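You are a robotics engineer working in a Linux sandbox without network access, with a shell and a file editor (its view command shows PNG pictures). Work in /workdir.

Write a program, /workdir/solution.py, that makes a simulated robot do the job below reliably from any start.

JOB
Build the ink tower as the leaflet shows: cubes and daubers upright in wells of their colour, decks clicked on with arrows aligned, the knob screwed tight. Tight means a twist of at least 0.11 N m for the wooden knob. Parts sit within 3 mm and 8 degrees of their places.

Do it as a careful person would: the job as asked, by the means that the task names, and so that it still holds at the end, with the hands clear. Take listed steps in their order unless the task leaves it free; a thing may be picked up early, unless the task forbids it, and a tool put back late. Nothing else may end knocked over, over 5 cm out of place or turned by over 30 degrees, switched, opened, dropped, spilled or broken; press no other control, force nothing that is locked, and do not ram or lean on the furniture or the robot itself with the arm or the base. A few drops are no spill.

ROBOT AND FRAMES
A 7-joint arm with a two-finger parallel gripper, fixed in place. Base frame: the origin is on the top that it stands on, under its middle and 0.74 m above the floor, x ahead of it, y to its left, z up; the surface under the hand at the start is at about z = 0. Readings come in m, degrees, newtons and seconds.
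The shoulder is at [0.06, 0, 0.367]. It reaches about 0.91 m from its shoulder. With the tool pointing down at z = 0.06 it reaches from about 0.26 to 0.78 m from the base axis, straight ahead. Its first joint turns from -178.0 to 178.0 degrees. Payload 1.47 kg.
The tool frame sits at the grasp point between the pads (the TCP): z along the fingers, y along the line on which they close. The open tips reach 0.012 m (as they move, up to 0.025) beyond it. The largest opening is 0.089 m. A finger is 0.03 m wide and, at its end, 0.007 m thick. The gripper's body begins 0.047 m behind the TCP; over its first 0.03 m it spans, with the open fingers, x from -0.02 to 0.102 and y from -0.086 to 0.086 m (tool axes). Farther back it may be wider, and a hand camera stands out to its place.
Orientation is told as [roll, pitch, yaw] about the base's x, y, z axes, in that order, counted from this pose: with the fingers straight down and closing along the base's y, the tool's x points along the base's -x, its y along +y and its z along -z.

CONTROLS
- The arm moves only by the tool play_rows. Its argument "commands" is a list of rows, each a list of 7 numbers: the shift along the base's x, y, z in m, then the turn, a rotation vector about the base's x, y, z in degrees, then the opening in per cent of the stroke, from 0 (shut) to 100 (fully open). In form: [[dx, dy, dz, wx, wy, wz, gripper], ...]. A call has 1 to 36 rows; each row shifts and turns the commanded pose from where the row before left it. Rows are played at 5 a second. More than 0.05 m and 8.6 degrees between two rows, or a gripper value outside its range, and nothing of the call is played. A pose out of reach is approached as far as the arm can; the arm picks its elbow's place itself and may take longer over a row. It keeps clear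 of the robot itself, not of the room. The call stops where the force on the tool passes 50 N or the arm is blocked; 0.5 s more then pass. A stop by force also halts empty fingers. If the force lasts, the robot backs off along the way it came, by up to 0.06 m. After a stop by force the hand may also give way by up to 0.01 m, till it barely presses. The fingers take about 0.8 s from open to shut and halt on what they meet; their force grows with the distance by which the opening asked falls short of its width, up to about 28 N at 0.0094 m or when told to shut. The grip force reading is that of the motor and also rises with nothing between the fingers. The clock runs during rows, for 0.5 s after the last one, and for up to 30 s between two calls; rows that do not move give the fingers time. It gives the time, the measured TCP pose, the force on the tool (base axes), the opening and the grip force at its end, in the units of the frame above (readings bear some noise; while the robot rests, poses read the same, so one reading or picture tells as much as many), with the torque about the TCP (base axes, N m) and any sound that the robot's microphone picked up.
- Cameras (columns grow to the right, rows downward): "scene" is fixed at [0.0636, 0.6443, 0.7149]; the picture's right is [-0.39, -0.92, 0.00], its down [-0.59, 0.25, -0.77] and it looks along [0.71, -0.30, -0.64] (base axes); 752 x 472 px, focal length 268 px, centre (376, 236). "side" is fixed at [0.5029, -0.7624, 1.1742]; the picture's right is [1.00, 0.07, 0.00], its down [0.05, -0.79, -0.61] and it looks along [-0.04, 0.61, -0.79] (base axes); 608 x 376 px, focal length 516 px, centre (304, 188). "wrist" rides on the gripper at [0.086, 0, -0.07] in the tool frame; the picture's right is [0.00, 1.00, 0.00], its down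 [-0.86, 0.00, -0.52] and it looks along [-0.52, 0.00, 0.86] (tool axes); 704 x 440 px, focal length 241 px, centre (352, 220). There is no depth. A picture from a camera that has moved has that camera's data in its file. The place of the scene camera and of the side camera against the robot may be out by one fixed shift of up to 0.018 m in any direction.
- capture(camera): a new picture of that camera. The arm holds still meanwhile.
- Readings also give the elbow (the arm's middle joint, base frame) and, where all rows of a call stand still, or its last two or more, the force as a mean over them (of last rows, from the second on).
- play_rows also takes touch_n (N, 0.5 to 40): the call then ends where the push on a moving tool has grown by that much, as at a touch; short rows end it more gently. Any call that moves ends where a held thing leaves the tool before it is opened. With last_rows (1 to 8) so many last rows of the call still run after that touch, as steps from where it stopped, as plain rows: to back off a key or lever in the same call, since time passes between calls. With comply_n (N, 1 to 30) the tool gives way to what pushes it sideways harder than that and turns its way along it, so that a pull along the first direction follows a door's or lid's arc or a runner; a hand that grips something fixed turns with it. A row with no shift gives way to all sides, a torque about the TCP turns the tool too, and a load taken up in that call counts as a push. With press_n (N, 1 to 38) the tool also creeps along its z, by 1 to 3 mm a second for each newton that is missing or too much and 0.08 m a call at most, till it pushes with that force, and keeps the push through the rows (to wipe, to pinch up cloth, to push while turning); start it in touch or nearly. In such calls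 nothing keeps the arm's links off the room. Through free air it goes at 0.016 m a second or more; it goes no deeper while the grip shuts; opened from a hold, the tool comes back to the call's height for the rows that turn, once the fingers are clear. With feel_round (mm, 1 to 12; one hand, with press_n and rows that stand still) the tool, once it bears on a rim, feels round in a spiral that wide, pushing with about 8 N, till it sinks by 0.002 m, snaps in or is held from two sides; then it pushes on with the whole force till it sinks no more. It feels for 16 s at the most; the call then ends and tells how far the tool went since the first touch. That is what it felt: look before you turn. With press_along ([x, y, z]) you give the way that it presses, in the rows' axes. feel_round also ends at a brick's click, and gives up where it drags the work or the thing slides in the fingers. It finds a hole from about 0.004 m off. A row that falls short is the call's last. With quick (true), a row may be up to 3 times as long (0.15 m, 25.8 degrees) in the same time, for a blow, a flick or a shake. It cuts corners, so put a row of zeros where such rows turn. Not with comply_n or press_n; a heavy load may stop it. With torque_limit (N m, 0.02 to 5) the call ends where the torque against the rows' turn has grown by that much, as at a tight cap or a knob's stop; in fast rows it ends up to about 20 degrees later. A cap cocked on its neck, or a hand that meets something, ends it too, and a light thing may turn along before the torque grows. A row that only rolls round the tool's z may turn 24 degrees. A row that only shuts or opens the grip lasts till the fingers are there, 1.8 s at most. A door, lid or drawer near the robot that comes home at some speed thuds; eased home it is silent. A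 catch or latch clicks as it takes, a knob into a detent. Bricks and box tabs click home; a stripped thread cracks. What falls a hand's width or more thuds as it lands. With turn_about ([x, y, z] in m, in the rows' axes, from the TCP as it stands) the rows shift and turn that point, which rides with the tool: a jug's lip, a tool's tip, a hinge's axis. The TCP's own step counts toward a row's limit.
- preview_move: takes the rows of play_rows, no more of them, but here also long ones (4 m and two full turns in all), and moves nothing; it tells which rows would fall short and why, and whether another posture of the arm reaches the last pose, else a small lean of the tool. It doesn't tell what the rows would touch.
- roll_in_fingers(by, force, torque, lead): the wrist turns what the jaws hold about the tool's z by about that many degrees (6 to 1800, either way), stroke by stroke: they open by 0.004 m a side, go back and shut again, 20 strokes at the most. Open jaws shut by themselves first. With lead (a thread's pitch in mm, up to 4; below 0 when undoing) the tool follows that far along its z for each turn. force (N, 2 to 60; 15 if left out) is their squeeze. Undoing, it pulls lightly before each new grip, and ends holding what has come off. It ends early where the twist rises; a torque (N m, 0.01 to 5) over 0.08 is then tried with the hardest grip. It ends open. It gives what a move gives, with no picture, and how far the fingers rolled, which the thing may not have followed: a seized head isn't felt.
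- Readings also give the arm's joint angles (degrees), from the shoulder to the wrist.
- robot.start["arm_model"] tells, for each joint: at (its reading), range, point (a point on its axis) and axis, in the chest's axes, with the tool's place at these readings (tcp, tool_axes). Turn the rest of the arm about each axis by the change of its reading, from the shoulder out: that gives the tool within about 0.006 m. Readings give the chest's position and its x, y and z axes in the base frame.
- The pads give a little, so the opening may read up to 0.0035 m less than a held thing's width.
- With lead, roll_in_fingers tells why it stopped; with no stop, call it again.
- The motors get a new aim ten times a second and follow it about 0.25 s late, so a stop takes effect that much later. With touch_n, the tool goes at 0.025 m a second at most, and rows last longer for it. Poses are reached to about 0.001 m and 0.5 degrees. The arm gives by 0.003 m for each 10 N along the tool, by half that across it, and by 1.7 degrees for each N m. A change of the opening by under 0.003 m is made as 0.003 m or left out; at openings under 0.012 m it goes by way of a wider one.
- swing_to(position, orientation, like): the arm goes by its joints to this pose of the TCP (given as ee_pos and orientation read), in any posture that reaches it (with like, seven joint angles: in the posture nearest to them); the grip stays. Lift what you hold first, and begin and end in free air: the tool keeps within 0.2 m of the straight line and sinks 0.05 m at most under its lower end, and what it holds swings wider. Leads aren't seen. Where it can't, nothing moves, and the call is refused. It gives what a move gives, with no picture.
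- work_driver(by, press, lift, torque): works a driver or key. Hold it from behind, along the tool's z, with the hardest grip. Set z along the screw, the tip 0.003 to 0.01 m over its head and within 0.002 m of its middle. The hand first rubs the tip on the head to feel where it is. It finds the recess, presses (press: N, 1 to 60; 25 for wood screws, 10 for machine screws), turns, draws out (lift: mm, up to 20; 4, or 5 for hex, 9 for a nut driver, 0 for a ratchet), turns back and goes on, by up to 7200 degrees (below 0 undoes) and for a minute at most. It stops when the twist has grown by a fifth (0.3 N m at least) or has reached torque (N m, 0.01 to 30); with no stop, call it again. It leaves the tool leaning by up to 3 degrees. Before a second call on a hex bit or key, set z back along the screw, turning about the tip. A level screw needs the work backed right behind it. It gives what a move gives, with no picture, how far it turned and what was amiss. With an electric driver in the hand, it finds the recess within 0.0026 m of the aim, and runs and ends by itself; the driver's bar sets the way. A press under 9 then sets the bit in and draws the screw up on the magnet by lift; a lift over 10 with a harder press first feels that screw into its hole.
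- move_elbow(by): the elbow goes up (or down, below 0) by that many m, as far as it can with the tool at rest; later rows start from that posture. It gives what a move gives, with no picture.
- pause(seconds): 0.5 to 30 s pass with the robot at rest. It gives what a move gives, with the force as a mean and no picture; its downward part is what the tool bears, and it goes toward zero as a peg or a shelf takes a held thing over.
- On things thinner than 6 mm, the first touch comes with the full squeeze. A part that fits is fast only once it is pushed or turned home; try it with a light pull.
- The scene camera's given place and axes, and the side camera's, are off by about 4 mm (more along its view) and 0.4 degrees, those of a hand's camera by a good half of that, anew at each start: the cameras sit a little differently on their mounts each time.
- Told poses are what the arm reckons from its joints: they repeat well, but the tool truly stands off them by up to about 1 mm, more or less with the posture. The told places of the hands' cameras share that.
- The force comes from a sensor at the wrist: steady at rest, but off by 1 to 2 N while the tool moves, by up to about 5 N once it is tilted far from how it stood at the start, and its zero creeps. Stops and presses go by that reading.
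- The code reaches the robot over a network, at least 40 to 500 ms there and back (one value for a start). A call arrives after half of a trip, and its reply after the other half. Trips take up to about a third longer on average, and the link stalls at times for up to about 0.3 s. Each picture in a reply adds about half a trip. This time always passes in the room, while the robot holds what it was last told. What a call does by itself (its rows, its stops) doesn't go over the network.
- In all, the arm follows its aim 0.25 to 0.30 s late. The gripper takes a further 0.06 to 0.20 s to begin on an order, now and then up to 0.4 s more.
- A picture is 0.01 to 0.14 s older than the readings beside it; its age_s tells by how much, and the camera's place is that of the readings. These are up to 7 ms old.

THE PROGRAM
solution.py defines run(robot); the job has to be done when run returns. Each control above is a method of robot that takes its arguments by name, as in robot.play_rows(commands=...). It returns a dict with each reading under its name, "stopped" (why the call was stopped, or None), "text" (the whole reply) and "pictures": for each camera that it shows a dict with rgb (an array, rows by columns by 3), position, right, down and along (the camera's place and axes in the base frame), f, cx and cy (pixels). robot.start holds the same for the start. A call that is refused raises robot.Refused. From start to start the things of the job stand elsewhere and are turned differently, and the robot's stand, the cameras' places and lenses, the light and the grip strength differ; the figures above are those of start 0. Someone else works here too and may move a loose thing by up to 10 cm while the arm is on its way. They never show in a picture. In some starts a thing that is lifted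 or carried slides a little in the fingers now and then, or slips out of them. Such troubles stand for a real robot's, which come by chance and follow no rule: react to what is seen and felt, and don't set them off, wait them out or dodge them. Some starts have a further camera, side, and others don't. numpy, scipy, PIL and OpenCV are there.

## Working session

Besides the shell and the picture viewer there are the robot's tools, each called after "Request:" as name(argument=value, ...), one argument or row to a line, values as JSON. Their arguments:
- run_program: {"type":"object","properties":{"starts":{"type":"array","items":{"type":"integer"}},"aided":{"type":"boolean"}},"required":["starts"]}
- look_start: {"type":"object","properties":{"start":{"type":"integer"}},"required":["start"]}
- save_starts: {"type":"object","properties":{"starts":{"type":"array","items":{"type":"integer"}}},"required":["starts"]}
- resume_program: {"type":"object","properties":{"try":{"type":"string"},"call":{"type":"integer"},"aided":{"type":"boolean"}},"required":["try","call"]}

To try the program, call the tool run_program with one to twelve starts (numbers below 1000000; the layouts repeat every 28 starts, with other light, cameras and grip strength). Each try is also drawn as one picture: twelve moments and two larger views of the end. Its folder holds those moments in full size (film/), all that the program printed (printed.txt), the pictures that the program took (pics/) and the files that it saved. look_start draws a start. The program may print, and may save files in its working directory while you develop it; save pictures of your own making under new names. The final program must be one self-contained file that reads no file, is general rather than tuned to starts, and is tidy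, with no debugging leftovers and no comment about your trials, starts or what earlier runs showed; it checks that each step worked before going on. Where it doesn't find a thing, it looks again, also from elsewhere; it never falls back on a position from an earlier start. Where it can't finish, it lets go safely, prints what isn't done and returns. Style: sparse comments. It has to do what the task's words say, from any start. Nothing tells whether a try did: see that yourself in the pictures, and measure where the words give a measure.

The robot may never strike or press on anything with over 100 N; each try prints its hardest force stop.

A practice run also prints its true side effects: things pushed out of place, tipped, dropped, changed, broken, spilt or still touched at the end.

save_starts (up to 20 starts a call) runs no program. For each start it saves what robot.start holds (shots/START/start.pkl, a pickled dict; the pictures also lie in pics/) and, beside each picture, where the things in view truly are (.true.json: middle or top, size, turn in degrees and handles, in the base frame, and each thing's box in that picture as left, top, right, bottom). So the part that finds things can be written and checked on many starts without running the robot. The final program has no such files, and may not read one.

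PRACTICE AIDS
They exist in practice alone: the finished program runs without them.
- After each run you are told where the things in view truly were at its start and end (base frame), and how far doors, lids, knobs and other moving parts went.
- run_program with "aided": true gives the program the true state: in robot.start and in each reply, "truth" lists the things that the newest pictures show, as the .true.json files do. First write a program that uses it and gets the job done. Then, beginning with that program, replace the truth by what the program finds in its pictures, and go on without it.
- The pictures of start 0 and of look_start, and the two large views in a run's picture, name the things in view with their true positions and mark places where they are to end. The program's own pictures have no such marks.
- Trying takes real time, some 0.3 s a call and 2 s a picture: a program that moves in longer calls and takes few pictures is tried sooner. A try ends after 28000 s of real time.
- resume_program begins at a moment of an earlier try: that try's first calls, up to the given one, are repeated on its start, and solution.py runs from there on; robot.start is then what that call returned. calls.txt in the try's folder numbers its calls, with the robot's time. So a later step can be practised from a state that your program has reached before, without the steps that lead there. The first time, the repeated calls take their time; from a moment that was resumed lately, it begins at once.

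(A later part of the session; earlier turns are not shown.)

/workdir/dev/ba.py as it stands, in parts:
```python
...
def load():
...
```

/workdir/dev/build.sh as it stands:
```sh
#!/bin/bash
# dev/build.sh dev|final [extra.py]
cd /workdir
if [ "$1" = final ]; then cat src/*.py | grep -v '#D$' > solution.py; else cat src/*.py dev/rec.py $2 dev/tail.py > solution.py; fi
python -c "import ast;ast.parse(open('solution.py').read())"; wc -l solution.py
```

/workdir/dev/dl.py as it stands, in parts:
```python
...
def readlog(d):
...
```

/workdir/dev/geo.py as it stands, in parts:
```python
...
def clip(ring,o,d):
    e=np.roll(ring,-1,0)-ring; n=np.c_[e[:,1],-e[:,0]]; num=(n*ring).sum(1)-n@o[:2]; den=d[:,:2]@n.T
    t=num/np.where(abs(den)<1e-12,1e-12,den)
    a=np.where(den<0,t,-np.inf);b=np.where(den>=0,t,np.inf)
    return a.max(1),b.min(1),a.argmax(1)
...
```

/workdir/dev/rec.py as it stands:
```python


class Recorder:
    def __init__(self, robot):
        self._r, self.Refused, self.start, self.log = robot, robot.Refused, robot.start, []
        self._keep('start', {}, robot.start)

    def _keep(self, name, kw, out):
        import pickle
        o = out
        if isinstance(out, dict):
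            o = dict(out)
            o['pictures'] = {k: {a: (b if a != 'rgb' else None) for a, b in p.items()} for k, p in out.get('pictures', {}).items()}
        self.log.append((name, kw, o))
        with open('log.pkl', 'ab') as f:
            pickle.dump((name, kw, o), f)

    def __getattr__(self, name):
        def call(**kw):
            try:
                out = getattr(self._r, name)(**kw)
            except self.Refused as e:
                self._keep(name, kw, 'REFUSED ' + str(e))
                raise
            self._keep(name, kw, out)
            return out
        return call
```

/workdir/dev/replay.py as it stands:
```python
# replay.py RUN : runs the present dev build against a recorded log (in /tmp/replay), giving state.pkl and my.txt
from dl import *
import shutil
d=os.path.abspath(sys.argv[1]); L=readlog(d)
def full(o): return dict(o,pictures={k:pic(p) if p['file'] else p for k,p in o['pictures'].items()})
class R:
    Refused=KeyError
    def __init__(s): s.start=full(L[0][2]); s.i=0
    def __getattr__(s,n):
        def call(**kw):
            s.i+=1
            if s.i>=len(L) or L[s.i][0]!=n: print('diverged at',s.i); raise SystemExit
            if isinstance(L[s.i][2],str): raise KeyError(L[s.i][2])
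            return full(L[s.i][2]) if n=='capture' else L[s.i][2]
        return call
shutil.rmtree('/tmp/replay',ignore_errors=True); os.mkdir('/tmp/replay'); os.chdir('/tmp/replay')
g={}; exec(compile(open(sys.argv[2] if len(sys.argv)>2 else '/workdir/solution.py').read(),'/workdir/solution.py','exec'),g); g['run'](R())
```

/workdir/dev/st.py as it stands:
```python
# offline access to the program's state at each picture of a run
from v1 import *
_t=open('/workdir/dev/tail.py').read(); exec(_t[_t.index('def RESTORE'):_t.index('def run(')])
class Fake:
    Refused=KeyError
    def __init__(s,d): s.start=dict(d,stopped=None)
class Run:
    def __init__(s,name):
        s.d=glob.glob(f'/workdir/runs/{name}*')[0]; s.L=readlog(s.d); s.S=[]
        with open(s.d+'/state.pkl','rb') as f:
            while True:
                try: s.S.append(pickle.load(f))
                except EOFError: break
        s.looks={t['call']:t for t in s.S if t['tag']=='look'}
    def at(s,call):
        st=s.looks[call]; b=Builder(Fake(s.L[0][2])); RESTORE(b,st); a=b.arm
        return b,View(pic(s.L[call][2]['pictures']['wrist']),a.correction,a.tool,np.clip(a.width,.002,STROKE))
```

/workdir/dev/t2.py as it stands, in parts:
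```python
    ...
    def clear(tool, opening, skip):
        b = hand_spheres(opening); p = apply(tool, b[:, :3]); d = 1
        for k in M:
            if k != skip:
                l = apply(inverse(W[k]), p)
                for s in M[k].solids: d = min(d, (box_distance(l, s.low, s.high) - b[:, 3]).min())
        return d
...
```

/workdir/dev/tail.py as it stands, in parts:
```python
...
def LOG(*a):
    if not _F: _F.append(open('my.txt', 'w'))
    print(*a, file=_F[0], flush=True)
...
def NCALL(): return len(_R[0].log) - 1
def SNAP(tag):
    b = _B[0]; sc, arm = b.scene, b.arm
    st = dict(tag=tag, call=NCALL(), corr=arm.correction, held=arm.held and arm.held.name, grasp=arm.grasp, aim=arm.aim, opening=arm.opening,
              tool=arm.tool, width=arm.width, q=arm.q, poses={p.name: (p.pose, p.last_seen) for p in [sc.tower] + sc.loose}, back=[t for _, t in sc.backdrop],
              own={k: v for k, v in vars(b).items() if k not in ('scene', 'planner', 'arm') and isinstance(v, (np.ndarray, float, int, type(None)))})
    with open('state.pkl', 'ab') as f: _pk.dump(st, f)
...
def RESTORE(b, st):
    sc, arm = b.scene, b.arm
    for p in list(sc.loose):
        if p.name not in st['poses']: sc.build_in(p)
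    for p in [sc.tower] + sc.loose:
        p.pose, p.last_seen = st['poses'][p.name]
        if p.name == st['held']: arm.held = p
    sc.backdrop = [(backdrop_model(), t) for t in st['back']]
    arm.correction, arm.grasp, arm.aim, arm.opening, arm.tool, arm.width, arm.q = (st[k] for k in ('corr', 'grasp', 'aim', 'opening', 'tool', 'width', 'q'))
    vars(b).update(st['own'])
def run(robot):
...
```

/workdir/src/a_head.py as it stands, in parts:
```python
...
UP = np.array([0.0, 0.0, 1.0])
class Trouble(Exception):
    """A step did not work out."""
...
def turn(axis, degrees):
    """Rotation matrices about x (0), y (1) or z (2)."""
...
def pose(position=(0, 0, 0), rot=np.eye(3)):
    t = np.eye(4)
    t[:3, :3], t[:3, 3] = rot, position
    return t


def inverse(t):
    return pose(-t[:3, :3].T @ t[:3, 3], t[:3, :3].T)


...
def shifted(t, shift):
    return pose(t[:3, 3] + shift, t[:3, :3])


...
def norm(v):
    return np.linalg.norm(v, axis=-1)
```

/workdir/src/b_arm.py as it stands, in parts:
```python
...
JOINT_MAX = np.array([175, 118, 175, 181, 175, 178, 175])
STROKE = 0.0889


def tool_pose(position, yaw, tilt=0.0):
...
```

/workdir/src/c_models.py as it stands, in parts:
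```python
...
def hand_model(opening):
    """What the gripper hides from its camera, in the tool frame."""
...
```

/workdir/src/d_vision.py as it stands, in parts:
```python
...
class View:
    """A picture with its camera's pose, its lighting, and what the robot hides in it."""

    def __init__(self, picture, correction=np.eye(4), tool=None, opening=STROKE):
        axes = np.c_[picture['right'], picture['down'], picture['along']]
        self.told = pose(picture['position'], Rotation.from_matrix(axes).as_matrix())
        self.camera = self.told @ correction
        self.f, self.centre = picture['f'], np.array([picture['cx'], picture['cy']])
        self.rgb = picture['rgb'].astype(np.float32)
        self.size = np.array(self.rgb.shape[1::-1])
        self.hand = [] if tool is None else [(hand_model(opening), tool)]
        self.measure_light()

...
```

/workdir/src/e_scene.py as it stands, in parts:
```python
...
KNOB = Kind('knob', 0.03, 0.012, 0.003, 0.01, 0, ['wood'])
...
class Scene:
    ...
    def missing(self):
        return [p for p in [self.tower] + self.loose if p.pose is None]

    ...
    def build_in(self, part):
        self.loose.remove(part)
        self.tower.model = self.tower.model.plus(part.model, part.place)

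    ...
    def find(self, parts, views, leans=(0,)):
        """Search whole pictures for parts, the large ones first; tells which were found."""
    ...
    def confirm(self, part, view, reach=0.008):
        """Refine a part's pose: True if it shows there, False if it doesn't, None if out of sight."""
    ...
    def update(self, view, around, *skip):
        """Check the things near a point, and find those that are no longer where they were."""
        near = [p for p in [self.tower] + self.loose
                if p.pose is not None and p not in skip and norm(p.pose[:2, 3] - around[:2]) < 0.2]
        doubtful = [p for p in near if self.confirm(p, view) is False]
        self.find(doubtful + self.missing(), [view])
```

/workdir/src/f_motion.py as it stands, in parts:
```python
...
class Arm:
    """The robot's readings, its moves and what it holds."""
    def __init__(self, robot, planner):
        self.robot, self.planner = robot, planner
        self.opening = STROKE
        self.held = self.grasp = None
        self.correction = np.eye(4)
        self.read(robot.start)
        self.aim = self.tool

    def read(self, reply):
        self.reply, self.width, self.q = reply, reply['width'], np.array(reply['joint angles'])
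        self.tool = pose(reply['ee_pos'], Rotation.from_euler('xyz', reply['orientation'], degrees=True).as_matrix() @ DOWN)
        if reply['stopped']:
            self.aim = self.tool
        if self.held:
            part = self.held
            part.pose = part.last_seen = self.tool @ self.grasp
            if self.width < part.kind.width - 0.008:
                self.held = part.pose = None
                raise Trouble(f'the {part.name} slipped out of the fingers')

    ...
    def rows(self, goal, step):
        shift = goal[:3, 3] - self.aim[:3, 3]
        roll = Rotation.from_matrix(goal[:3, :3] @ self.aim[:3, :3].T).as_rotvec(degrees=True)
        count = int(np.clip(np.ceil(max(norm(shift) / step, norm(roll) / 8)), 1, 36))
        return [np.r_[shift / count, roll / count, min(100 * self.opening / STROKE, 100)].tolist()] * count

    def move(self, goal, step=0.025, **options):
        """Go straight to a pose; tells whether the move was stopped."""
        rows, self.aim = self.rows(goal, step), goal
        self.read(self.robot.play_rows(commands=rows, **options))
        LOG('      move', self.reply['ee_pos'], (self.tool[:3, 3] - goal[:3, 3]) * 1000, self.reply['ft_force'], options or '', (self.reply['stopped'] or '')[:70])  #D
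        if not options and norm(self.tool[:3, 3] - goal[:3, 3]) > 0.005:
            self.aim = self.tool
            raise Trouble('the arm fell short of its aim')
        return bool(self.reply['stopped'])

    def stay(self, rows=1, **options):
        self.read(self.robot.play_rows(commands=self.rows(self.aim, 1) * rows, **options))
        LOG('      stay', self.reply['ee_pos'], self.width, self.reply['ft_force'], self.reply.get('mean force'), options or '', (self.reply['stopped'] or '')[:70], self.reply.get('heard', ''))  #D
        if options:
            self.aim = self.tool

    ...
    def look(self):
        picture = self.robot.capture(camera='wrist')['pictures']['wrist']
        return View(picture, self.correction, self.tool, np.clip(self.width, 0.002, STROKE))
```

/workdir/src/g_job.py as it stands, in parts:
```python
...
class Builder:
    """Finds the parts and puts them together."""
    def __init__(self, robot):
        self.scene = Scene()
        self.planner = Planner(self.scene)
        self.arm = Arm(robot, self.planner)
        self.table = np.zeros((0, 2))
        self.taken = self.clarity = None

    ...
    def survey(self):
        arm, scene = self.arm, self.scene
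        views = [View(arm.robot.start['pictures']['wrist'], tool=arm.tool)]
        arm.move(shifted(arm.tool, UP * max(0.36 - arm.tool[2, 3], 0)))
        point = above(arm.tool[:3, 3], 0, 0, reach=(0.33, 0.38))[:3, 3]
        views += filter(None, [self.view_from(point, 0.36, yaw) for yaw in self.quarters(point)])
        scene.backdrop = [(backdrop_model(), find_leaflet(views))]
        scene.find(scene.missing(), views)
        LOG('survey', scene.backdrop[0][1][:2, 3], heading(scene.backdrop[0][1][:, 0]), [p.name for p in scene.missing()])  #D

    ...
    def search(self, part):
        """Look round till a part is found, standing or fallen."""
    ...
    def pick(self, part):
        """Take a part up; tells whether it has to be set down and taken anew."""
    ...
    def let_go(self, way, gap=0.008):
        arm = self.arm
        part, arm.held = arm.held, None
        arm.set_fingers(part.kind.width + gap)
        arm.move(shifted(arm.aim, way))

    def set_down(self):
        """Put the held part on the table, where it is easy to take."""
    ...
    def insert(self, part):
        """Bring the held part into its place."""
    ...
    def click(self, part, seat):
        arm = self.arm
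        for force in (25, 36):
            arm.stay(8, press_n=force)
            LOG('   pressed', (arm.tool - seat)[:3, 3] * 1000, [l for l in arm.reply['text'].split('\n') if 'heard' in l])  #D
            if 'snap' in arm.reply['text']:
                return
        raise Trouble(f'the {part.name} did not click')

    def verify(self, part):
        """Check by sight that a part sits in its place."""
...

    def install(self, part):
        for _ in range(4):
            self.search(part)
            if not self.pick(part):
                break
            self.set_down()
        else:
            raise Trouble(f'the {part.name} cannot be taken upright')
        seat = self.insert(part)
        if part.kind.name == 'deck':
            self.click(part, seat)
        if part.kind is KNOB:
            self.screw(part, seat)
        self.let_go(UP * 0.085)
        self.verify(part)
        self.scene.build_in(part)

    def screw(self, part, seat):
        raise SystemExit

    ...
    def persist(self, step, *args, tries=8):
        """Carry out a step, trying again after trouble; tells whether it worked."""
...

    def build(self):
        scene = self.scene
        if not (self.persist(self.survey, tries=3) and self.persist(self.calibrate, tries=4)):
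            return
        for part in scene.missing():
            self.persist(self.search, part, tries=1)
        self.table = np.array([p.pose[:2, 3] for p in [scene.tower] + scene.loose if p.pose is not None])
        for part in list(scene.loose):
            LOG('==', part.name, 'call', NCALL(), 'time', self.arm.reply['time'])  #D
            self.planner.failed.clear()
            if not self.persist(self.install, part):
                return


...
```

```bash
cd /workdir; python - <<'E'
p='src/d_vision.py'; s=open(p).read()
s=s.replace('''    def __init__(self, picture, correction=np.eye(4), tool=None, opening=STROKE):
        axes = np.c_[picture['right'], picture['down'], picture['along']]
        self.told = pose(picture['position'], Rotation.from_matrix(axes).as_matrix())
''','''    def __init__(self, picture, tool, correction=np.eye(4), opening=STROKE):
        self.told = tool @ CAMERA_MOUNT
''')
s=s.replace("self.hand = [] if tool is None else [(hand_model(opening), tool)]","self.hand = [(hand_model(opening), tool)]")
s=s.replace('"""A picture with its camera\'s pose, its lighting, and what the robot hides in it."""','"""A picture from the hand with its camera\'s pose, its lighting, and what the hand hides in it."""')
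open(p,'w').write(s)
p='src/b_arm.py'; s=open(p).read()
s=s.replace("STROKE = 0.0889\n","STROKE = 0.0889\nCAMERA_MOUNT = pose((0.0856, 0, -0.0701), turn(1, -31.1) @ turn(2, 90))\n")
open(p,'w').write(s)
p='src/f_motion.py'; s=open(p).read()
s=s.replace('''        picture = self.robot.capture(camera='wrist')['pictures']['wrist']
        return View(picture, self.correction, self.tool, np.clip(self.width, 0.002, STROKE))''','''        """A picture; its camera's place, less its steady offset, also tells where the tool has settled."""
        picture = self.robot.capture(camera='wrist')['pictures']['wrist']
        axes = Rotation.from_matrix(np.c_[picture['right'], picture['down'], picture['along']]).as_matrix()
        tool = pose(picture['position'], axes) @ inverse(CAMERA_MOUNT)
        self.offsets.append((tool - self.tool)[:3, 3])
        self.tool = shifted(tool, -np.mean(self.offsets, 0))
        return View(picture, self.tool, self.correction, np.clip(self.width, 0.002, STROKE))''')
s=s.replace("        self.correction = np.eye(4)\n","        self.correction, self.offsets = np.eye(4), []\n")
s=s.replace('''        rows, self.aim = self.rows(goal, step), goal
        self.read(self.robot.play_rows(commands=rows, **options))''','''        rows, self.aim = self.rows(goal, step), goal
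        self.read(self.robot.play_rows(commands=rows + self.rows(goal, 1) * (0 if options else 2), **options))''')
s=s.replace("norm(roll) / 8)), 1, 36))","norm(roll) / 8)), 1, 34))")
open(p,'w').write(s)
p='src/g_job.py'; s=open(p).read()
s=s.replace("View(arm.robot.start['pictures']['wrist'], tool=arm.tool)","View(arm.robot.start['pictures']['wrist'], arm.tool)")
open(p,'w').write(s)
p='dev/st.py'; s=open(p).read()
s=s.replace("a.correction,a.tool,","a.tool,a.correction,")
open(p,'w').write(s)
p='dev/tail.py'; s=open(p).read()
s=s.replace("tool=arm.tool, width","offsets=list(arm.offsets), tool=arm.tool, width").replace("    vars(b).update","    arm.offsets = st.get('offsets', [])\n    vars(b).update")
open(p,'w').write(s)
E
dev/build.sh dev
```

```text
1538 solution.py
```

Request:
run_program(
  starts=[3],
)

```text
start 3: the program ran to its end; ended at 326 s after 153 calls; force stops 5, the hardest at 50 N; side effects: tower middle is still touched; picture: runs/008_start3/film.png
truly, at the start (base frame, m): tower base middle [0.327, -0.081, 0.03], turned -98.0 degrees; sealed pink cube middle [0.27, 0.305, 0.011], turned -121.0 degrees; sealed orange cube middle [0.485, -0.121, 0.011], turned 54.0 degrees; sealed red cube middle [0.175, 0.356, 0.011], turned 13.0 degrees; sealed purple cube middle [0.23, 0.113, 0.011], turned -78.0 degrees; sealed yellow cube middle [0.26, 0.167, 0.011], turned -37.0 degrees; sealed green cube middle [0.744, -0.153, 0.011], turned -105.0 degrees; sealed teal cube middle [0.377, 0.233, 0.011], turned 123.0 degrees; sealed blue cube middle [0.69, -0.027, 0.011], turned 118.0 degrees; pink dauber middle [0.456, -0.309, 0.02], turned 30.0 degrees; red dauber middle [0.227, 0.214, 0.02], turned -153.0 degrees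; green dauber middle [0.645, -0.156, 0.02], turned 34.0 degrees; blue dauber middle [0.417, 0.268, 0.02], turned -18.0 degrees; cube deck middle [0.432, 0.06, 0.025], turned -79.0 degrees; dauber deck middle [0.576, -0.064, 0.033], turned -38.0 degrees; wooden knob middle [0.663, -0.25, 0.015], turned -17.0 degrees
truly, at the end (base frame, m): tower base middle [0.396, 0.058, 0.03], turned -60.0 degrees; sealed pink cube middle [0.357, 0.069, 0.026], turned 120.0 degrees; sealed orange cube middle [0.385, 0.018, 0.026], turned 120.0 degrees; sealed red cube middle [0.436, 0.048, 0.026], turned -60.0 degrees; sealed purple cube middle [0.407, 0.098, 0.026], turned -60.0 degrees; sealed yellow cube middle [0.26, 0.167, 0.011], turned -37.0 degrees; sealed green cube middle [0.744, -0.153, 0.011], turned -105.0 degrees; sealed teal cube middle [0.377, 0.233, 0.011], turned 123.0 degrees; sealed blue cube middle [0.69, -0.027, 0.011], turned 118.0 degrees; pink dauber middle [0.456, -0.309, 0.02], turned 30.0 degrees; red dauber middle [0.227, 0.214, 0.02], turned -153.0 degrees; green dauber middle [0.645, -0.156, 0.02], turned 34.0 degrees; blue dauber middle [0.417, 0.268, 0.02], turned -18.0 degrees; cube deck middle [0.396, 0.058, 0.076], turned -60.0 degrees; dauber deck middle [0.576, -0.064, 0.033], turned -38.0 degrees; wooden knob middle [0.663, -0.25, 0.015], turned -17.0 degrees
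Trouble: the arm fell short of its aim
Trouble: the cube deck did not click
Trouble: the arm fell short of its aim
Trouble: the arm fell short of its aim
Trouble: the arm fell short of its aim
Trouble: the arm fell short of its aim
Trouble: the arm fell short of its aim
Trouble: the arm fell short of its aim
Not done: cube deck, yellow cube, green cube, teal cube, blue cube, dauber deck, pink dauber, red dauber, green dauber, blue dauber, knob
```

```bash
cd /workdir; grep -v '^      \(move\|stay\|swing\)' runs/008_start3/my.txt | cut -c1-150 | head -64; grep -n -A200 '== cube deck' runs/008_start3/my.txt | cut -c1-200 | head -60
```

```text
      found tower base 0.72 [ 0.33 -0.07 -0.  ] lean 0
survey [0.61 0.11] 44.0 ['pink dauber']
      confirm tower base score 0.75 share 0.32 [-0.29  0.94]
calibrated [-0.15  1.82 -7.19] [326.49 -80.72] [0.93 0.98 0.75 0.78]
== pink cube call 17 time 61.3
   pick pink cube cost 11 [-32.  -0.] [ 0.  0. 90.] 
   seen [-0.96  0.11  0.  ]
   gripped [ 0.09  0.08 -0.  ] share 0.73
   seat cost 94
   in hand [-0.03 -0.01  0.  ] share 0.88 0.032
   tower [-0.23 -0.07 -0.13] z -0.13 yaw 0.02 share 0.79
   in hand [ 0.05 -0.05  0.  ] share 0.66 0.032
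   tower [-0.08  0.01 -0.13] z -0.25 yaw 0.03 share 0.80
   aligned [-0.23 -0.13  9.81]
   touched [0.01 0.06 0.36] tool frame [-0.   -0.06]
   tower [ 0.19  0.05 -0.06] z -0.31 yaw -0.03 share 0.76
   verify [0.29 0.03 0.  ] tool frame [0.03 0.29] yaw -0.1 score 0.90 share 0.80
== orange cube call 34 time 96.1
   pick orange cube cost 10 [-216.    0.] [ 0.  0. 90.] 
   seen [0.16 0.42 0.  ]
   gripped [-0.74  0.04 -0.  ] share 0.94
   seat cost 83
   in hand [-0.05  0.   -0.  ] share 0.91 0.032
   tower [ 0.13 -0.03  0.3 ] z -0.01 yaw -0.03 share 0.84
   in hand [-0.03  0.01 -0.  ] share 0.70 0.032
   tower [ 0.08  0.05 -0.05] z -0.06 yaw 0.04 share 0.81
   aligned [-0.21  0.03  9.62]
   touched [0.22 0.14 0.16] tool frame [ 0.2  -0.17]
   tower [0.14 0.09 0.04] z -0.02 yaw -0.02 share 0.85
   verify [0.35 0.18 0.  ] tool frame [0.18 0.35] yaw -0.9 score 0.83 share 0.83
== red cube call 52 time 129.1
   pick red cube cost 13 [-77.  -0.] [ 0.  0. 90.] 
   seen [ 0.06 -0.46  0.  ]
   gripped [-0.05  0.07  0.  ] share 0.80
   seat cost 108
   in hand [-0.04 -0.01 -0.  ] share 0.90 0.032
   tower [0.2  0.02 0.02] z 0.00 yaw -0.07 share 0.94
   in hand [-0.04  0.01  0.  ] share 0.60 0.032
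   tower [-0.39  0.29 -0.02] z -0.01 yaw 0.07 share 0.70
   aligned [-0.22  1.04  7.31]
   touched [ 0.08  0.44 -0.09] tool frame [ 0.02 -0.45]
   tower [ 0.32 -0.25  0.02] z 0.01 yaw 0.06 share 0.94
   verify [-0.39 -0.04  0.  ] tool frame [-0.04 -0.39] yaw -0.7 score 0.95 share 0.74
== purple cube call 72 time 165.9
   pick purple cube cost 76 [-168.    0.] [25.07 16.48 85.  ] 
   seen [0.43 1.09 0.  ]
   gripped [-0.11  0.03  0.  ] share 0.91
   seat cost 104
   in hand [ 0.03  0.02 -0.  ] share 0.95 0.032
   tower [-0.22 -0.06 -0.08] z -0.07 yaw -0.02 share 0.76
   in hand [-0.01 -0.   -0.  ] share 0.78 0.032
   tower [-0.29  0.44  0.27] z 0.20 yaw -0.02 share 0.61
   aligned [-0.74 -0.03  7.7 ]
   touched [-0.34 -0.03 -0.3 ] tool frame [-0.33  0.07]
   tower [ 0.31 -0.37  0.02] z 0.22 yaw -0.06 share 0.78
   verify [ 0.1  -0.42  0.  ] tool frame [-0.43  0.1 ] yaw 0.5 score 0.94 share 0.68
== cube deck call 92 time 203.2
   pick cube deck cost 6 [-169.   -0.] [ 0.  0. 90.] 
      confirm cube deck score 0.38 share 0.05 [10.66 -3.97]
      found cube deck 0.91 [ 0.47  0.03 -0.  ] lean 0
   seen [ 41.72 -33.68   0.  ]
   pick cube deck cost 7 [-172.    0.] [ 0.  0. 90.] 
   seen [ 0.26 -0.14 -0.  ]
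   gripped [ 0.01 -0.04 -0.  ] share 0.79
117:== cube deck call 92 time 203.2
118-   pick cube deck cost 6 [-169.   -0.] [ 0.  0. 90.] 
119-      swing [431.42  58.88 135.  ] [-169.   -0.] [  9.   5.  -0. 148.   0.  26.  -2.] dq 8 207.2 
120-      stay [0.4314, 0.0589, 0.1354] 0.0568 [-0.3, -0.1, -0.2] [-0.44, 0.1, -0.35]   
121-      confirm cube deck score 0.38 share 0.05 [10.66 -3.97]
122-      found cube deck 0.91 [ 0.47  0.03 -0.  ] lean 0
123-   seen [ 41.72 -33.68   0.  ]
124-   pick cube deck cost 7 [-172.    0.] [ 0.  0. 90.] 
125-      swing [473.15  25.2  135.  ] [-172.    0.] [  3.  11.   0. 141.  -0.  29.  -5.] dq 0 214.6 
126-   seen [ 0.26 -0.14 -0.  ]
127-      move [0.4732, 0.0256, 0.1166] [-0.21  0.54 -0.4 ] [-0.4, 0.3, -0.8]  
128-      move [0.4738, 0.0255, 0.0458] [0.39 0.44 0.8 ] [0.0, 0.4, 0.0] {'touch_n': 7} 
129-      stay [0.4732, 0.0254, 0.0455] 0.0179 [0.2, 0.2, 0.0] [-0.23, 0.18, -0.06]   
130-   gripped [ 0.01 -0.04 -0.  ] share 0.79
131-      move [0.4734, 0.025, 0.136] [-0.01 -0.06  1.  ] [0.0, 0.3, -1.1]  
132-   seat cost 9
133-      swing [328.13 -81.81 186.72] [-185.   -0.] [-17. -23.  -0. 165.  -0.  38. -11.] dq 1 229.8 
134-   in hand [-0.04  0.03  0.  ] share 0.72 0.0179
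135-   tower [-1.72  0.93 -0.02] z 0.21 yaw -2.16 share 0.59
136-      move [0.3259, -0.0812, 0.1685] [-0.51 -0.33 -0.21] [0.0, 0.3, -1.0]  
137-      move [0.3263, -0.0811, 0.1089] [-0.11 -0.23  0.19] [-0.5, 0.2, -0.8]  
138-   in hand [-0.03  0.01  0.  ] share 0.81 0.0179
139-      move [0.3268, -0.0801, 0.1063] [0.33 0.44 0.15] [-0.2, 0.3, -0.7]  
140-      move [0.3261, -0.0811, 0.1059] [ 0.02  0.21 -0.16] [-0.2, 0.5, -1.0]  
141-   aligned [-0.31 -0.23  9.19]
142-      move [0.3263, -0.0807, 0.0997] [0.22 0.61 5.84] [0.1, 1.2, -1.7] {'touch_n': 4} stopped in row 6: the force on the tool changed by as much as was aske
143-   touched [-0.11  0.17  2.99] tool frame [-0.13 -0.16]
144-      stay [0.3266, -0.0807, 0.0966] 0.0179 [-7.9, 5.9, 25.4] [-6.43, 5.52, 21.01] {'press_n': 25}  snap
145-   pressed [ 0.19  0.17 -0.11] ['heard: snap']
146-      stay [0.3265, -0.0806, 0.0966] 0.0259 [-0.3, 0.3, -0.2] [-0.29, 0.41, -0.15]   
147-      move [0.3254, -0.0813, 0.1731] [-1.2 -0.6 -8.5] [-0.1, 0.3, -0.3]  
148-!! TROUBLE the arm fell short of its aim call 114
149-   pick cube deck cost 2 [-187.    0.] [ 0.  0. 90.] 
150-      swing [326.69 -80.68 186.1 ] [-187.    0.] [-17. -23.  -0. 166.  -0.  38. -10.] dq 1 251.4 
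151-      stay [0.3266, -0.0807, 0.186] 0.0573 [0.1, -0.1, -0.4] [0.01, -0.08, -0.37]   
152-      confirm tower base score 0.44 share 0.70 [-8.07 -9.61]
153-   seen [-0.24 -0.36  0.  ]
154-      move [0.3261, -0.0812, 0.1683] [-0.36 -0.16  0.2 ] [-0.2, 0.3, -0.1]  
155-      move [0.3259, -0.0813, 0.0963] [-0.56 -0.26  0.2 ] [0.0, 0.3, -0.2] {'touch_n': 7} 
156-      stay [0.3261, -0.0806, 0.0966] 0.0179 [0.4, 3.3, 0.6] [0.19, 1.87, 0.27]   
157-   gripped [-0.12  0.05  0.  ] share 0.86
158-      move [0.3272, -0.0812, 0.1862] [ 0.74 -0.16  0.1 ] [-0.2, 0.6, -13.1]  
159-   seat cost 1
160-      swing [326.14 -80.75 186.7 ] [-187.   -0.] [-17. -24.  -0. 166.  -0.  38.  -9.] dq 1 270.3 
161-   in hand [-0.02  0.02  0.  ] share 0.79 0.0179
162-   tower [-22.64  -6.01   0.13] z 0.34 yaw -0.07 share 0.47
163-      move [0.3041, -0.0869, 0.1691] [ 0.6  -0.13  0.26] [-0.2, 0.6, -13.3]  
164-      move [0.3042, -0.0873, 0.1088] [ 0.7  -0.53 -0.04] [-0.4, 0.6, -13.2]  
165-   in hand [-0.    0.02  0.  ] share 0.83 0.0179
166-      move [0.304, -0.0863, 0.1066] [0.4  0.1  0.25] [-0.2, 0.2, -13.2]  
167-      move [0.3036, -0.0873, 0.1062] [ 0.5  -0.43  0.11] [0.1, 0.3, -13.4]  
168-   aligned [ 0.1  -0.53  9.36]
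169-      move [0.3043, -0.087, 0.0969] [ 1.2  -0.13  3.17] [0.0, 0.6, -13.0] {'touch_n': 4} stopped in row 7: the force on the tool changed by as much as was aske
170-   touched [ 0.8  -0.23  0.06] tool frame [0.82 0.13]
171-      stay [0.3046, -0.0871, 0.0965] 0.0179 [-5.7, 2.4, 10.2] [-6.19, 2.12, 10.04] {'press_n': 25}  
172-   pressed [ 1.1  -0.33 -0.34] []
173-      stay [0.3047, -0.0871, 0.0965] 0.0179 [-9.7, 4.2, 23.4] [-10.0, 3.58, 22.83] {'press_n': 36}  
174-   pressed [ 1.2  -0.33 -0.34] []
175-!! TROUBLE the cube deck did not click call 133
176-      move [0.3028, -0.0866, 0.155] [ -1.9   0.5 -11.5] [-0.1, 0.4, -13.5]  
```

```bash
cd /workdir/dev; cat > show.py <<'E'
from dl import *
L=readlog(glob.glob(f'/workdir/runs/{sys.argv[1]}*')[0])
skip=('chest','elbow','joint','finger_force') if len(sys.argv)<5 else ()
for i in range(int(sys.argv[2]),min(int(sys.argv[3])+1,len(L))):
    n,kw,o=L[i]; kw=dict(kw); c=kw.pop('commands',None)
    print(i,n,kw,'' if c is None else 'rows %d sum %s grip %.0f'%(len(c),np.sum(c,0)[:6]*(1000,1000,1000,1,1,1),c[-1][6]))
    print('    ',o if isinstance(o,str) else ' | '.join(l for l in o['text'].split('\n') if not l.startswith(skip or '@@')))
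E
python show.py 008 110 116
```

```text
110 play_rows {} rows 3 sum [-0.39 -0.77 -0.09  0.    0.    0.  ] grip 0
     time: 239.8 | ee_pos: [0.3261, -0.0811, 0.1059] | orientation: [0.1, -0.1, 172.6] | ft_force: [-0.2, 0.5, -1.0] | mean force: [-0.24, 0.51, -1.04] | wrist_torque: [-0.08, -0.01, 0.0] | width: 0.0179
111 play_rows {'touch_n': 4} rows 7 sum [  0.     0.   -12.19   0.     0.     0.  ] grip 0
     time: 242.1 | ee_pos: [0.3263, -0.0807, 0.0997] | orientation: [0.0, -0.1, 172.6] | ft_force: [0.1, 1.2, -1.7] | wrist_torque: [-0.03, -0.05, -0.01] | width: 0.0179 | stopped in row 6: the force on the tool changed by as much as was asked; the commanded pose now lies on the row's line, as far along as the tool got
112 play_rows {'press_n': 25} rows 8 sum [0. 0. 0. 0. 0. 0.] grip 0
     time: 244.7 | ee_pos: [0.3266, -0.0807, 0.0966] | orientation: [0.0, 0.0, 172.7] | ft_force: [-7.9, 5.9, 25.4] | mean force: [-6.43, 5.52, 21.01] | wrist_torque: [0.08, 0.08, 0.15] | width: 0.0179 | heard: snap
113 play_rows {} rows 1 sum [0. 0. 0. 0. 0. 0.] grip 29
     time: 247.4 | ee_pos: [0.3265, -0.0806, 0.0966] | orientation: [0.0, 0.0, 172.7] | ft_force: [-0.3, 0.3, -0.2] | mean force: [-0.29, 0.41, -0.15] | wrist_torque: [-0.05, -0.02, -0.01] | width: 0.0259
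114 play_rows {} rows 6 sum [ 0.  0. 85.  0.  0.  0.] grip 29
     time: 249.7 | ee_pos: [0.3254, -0.0813, 0.1731] | orientation: [0.0, 0.0, 172.2] | ft_force: [-0.1, 0.3, -0.3] | mean force: [-0.53, 0.45, -0.08] | wrist_torque: [-0.04, -0.01, -0.01] | width: 0.0259
115 swing_to {'position': [0.32669382952958376, -0.0806769075340289, 0.1860989212020362], 'orientation': [-0.000299609829986596, 0.0006619122260383955, 172.85042999770567], 'like': [-16.817867608297046, -23.33845998779858, -0.015272334674101072, 165.7076036242915, -0.009243350133767106, 37.63025389003326, -9.675]} 
     time: 251.4 | ee_pos: [0.3267, -0.0806, 0.1862] | orientation: [0.0, 0.0, 172.7] | ft_force: [-0.1, -0.1, -0.4] | wrist_torque: [0.02, 0.0, -0.01] | width: 0.0259
116 play_rows {} rows 1 sum [0. 0. 0. 0. 0. 0.] grip 64
     time: 253.1 | ee_pos: [0.3266, -0.0807, 0.186] | orientation: [0.0, -0.1, 172.7] | ft_force: [0.1, -0.1, -0.4] | mean force: [0.01, -0.08, -0.37] | wrist_torque: [0.02, 0.03, 0.0] | width: 0.0573
```

```bash
cd /workdir; python - <<'E'
p='src/f_motion.py'; s=open(p).read()
old=s[s.index("    def move(self, goal"):s.index("    def stay(")]
new='''    def move(self, goal, step=0.025, **options):
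        """Go straight to a pose; with options, the move may end early."""
        for _ in range(2):
            rows, self.aim = self.rows(goal, step), goal
            self.read(self.robot.play_rows(commands=rows + self.rows(goal, 1) * (0 if options else 2), **options))
            LOG('      move', self.reply['ee_pos'], (self.tool[:3, 3] - goal[:3, 3]) * 1000, self.reply['ft_force'], options or '', (self.reply['stopped'] or '')[:70])  #D
            if options or norm(self.tool[:3, 3] - goal[:3, 3]) < 0.003:
                return
            self.aim = self.tool
            if self.reply['stopped']:
                break
        raise Trouble('the arm fell short of its aim')

'''
s=s.replace(old,new)
open(p,'w').write(s)
p='src/e_scene.py'; s=open(p).read()
s=s.replace('''        doubtful = [p for p in near if self.confirm(p, view) is False]
        self.find(doubtful + self.missing(), [view])
''','''        measured = self.tower.pose
        doubtful = [p for p in near if self.confirm(p, view) is False]
        self.find(doubtful + self.missing(), [view])
        if measured is not None and norm((self.tower.pose - measured)[:3, 3]) < 0.005:
            self.tower.pose = measured
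''')
open(p,'w').write(s)
p='src/g_job.py'; s=open(p).read()
s=s.replace('''            if 'snap' in arm.reply['text']:
                return
''','''            clicked = 'snap' in arm.reply['text']
            arm.stay(3, press_n=2)
            if clicked:
                return
''')
old=s[s.index("    def install("):s.index("    def screw(")]
new='''    def fetch(self, part):
        """Get a part into the fingers, upright."""
        for _ in range(4):
            self.search(part)
            if not self.pick(part):
                return
            self.set_down()
        raise Trouble(f'the {part.name} cannot be taken upright')

    def install(self, part):
        if self.placed is not part:
            self.fetch(part)
            seat = self.insert(part)
            if part.kind.name == 'deck':
                self.click(part, seat)
            if part.kind is KNOB:
                self.screw(part, seat)
            self.placed = part
            self.let_go(UP * 0.085)
        self.verify(part)
        self.scene.build_in(part)

'''
s=s.replace(old,new)
s=s.replace("self.taken = self.clarity = None","self.taken = self.clarity = self.placed = None")
s=s.replace("""        part.pose = None
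        raise Trouble(f'the {part.name} is not seen in its place')""","""        part.pose = self.placed = None
        raise Trouble(f'the {part.name} is not seen in its place')""")
old=s[s.index("    def build(self)"):]
new='''    def explore(self):
        """Find the things and calibrate the camera; tells whether that worked."""
        scene = self.scene
        if not (self.persist(self.survey, tries=3) and self.persist(self.calibrate, tries=4)):
            return False
        for part in scene.missing():
            self.persist(self.search, part, tries=1)
        self.table = np.array([p.pose[:2, 3] for p in [scene.tower] + scene.loose if p.pose is not None])
        return True

    def assemble(self):
        for part in list(self.scene.loose):
            LOG('==', part.name, 'call', NCALL(), 'time', self.arm.reply['time'])  #D
            self.planner.failed.clear()
            if not self.persist(self.install, part):
                return


def run(robot):
    builder = Builder(robot)
    if builder.explore():
        builder.assemble()
    left = [part.name for part in builder.scene.loose]
    print('Not done: ' + ', '.join(left) if left else 'The tower is built and its knob is tight.')
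'''
s=s.replace(old,new)
open(p,'w').write(s)
E
cat > dev/resume.sh <<'E'
#!/bin/bash
# dev/resume.sh RUN CALL [body.py] : dev build that restores the state saved at that call and goes on (default: assemble)
cd /workdir
python - "$@" <<'P'
import sys,glob,pickle
d=glob.glob(f'/workdir/runs/{sys.argv[1]}*')[0]; S=[]
with open(d+'/state.pkl','rb') as f:
    while True:
        try: S.append(pickle.load(f))
        except EOFError: break
st=[s for s in S if s['call']==int(sys.argv[2])][-1]; pickle.dump(st,open('/workdir/dev/resume_state.pkl','wb')); print(d,st['tag'],st['held'],len(st['poses']))
body=open(sys.argv[3]).read() if len(sys.argv)>3 else 'def BODY(b): b.assemble(); print([p.name for p in b.scene.loose])\n'
open('/tmp/extra.py','w').write('\n'+body+'''
def EXTRA(robot):
    st = _pk.load(open('/workdir/dev/resume_state.pkl', 'rb'))
    if 'ee_pos' not in robot.start: robot.start = robot.pause(seconds=0.5)
    b = Builder(robot); RESTORE(b, st); BODY(b)
''')
P
dev/build.sh dev /tmp/extra.py
E
chmod +x dev/resume.sh; dev/resume.sh 008 92
```

```text
/workdir/runs/008_start3 install None 12
1563 solution.py
```

Request:
resume_program(
  try="008_start3",
  call=92,
)

```text
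start 3: the program ran to its end; ended at 744 s after 267 calls; force stops 0; side effects: tower knob is still touched; picture: runs/009_start3/film.png
truly, at the start (base frame, m): tower base middle [0.327, -0.081, 0.03], turned -98.0 degrees; sealed pink cube middle [0.27, 0.305, 0.011], turned -121.0 degrees; sealed orange cube middle [0.485, -0.121, 0.011], turned 54.0 degrees; sealed red cube middle [0.175, 0.356, 0.011], turned 13.0 degrees; sealed purple cube middle [0.23, 0.113, 0.011], turned -78.0 degrees; sealed yellow cube middle [0.26, 0.167, 0.011], turned -37.0 degrees; sealed green cube middle [0.744, -0.153, 0.011], turned -105.0 degrees; sealed teal cube middle [0.377, 0.233, 0.011], turned 123.0 degrees; sealed blue cube middle [0.69, -0.027, 0.011], turned 118.0 degrees; pink dauber middle [0.456, -0.309, 0.02], turned 30.0 degrees; red dauber middle [0.227, 0.214, 0.02], turned -153.0 degrees; green dauber middle [0.645, -0.156, 0.02], turned 34.0 degrees; blue dauber middle [0.417, 0.268, 0.02], turned -18.0 degrees; cube deck middle [0.432, 0.06, 0.025], turned -79.0 degrees; dauber deck middle [0.576, -0.064, 0.033], turned -38.0 degrees; wooden knob middle [0.663, -0.25, 0.015], turned -17.0 degrees
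truly, at the end (base frame, m): tower base middle [0.322, -0.076, 0.03], turned -95.0 degrees; sealed pink cube middle [0.295, -0.045, 0.026], turned 85.0 degrees; sealed orange cube middle [0.29, -0.102, 0.026], turned 85.0 degrees; sealed red cube middle [0.349, -0.107, 0.026], turned -95.0 degrees; sealed purple cube middle [0.354, -0.049, 0.026], turned -95.0 degrees; sealed yellow cube middle [0.296, -0.044, 0.067], turned -5.0 degrees; sealed green cube middle [0.291, -0.103, 0.067], turned -95.0 degrees; sealed teal cube middle [0.349, -0.107, 0.067], turned -95.0 degrees; sealed blue cube middle [0.354, -0.049, 0.067], turned 175.0 degrees; pink dauber middle [0.296, -0.045, 0.118], turned 84.0 degrees; red dauber middle [0.291, -0.102, 0.117], turned -126.0 degrees; green dauber middle [0.348, -0.108, 0.117], turned 124.0 degrees; blue dauber middle [0.354, -0.051, 0.118], turned 32.0 degrees; cube deck middle [0.322, -0.076, 0.076], turned -95.0 degrees; dauber deck middle [0.322, -0.076, 0.126], turned -95.0 degrees; wooden knob middle [0.322, -0.076, 0.172], turned -23.0 degrees
Trouble: the knob does not go into its place
```

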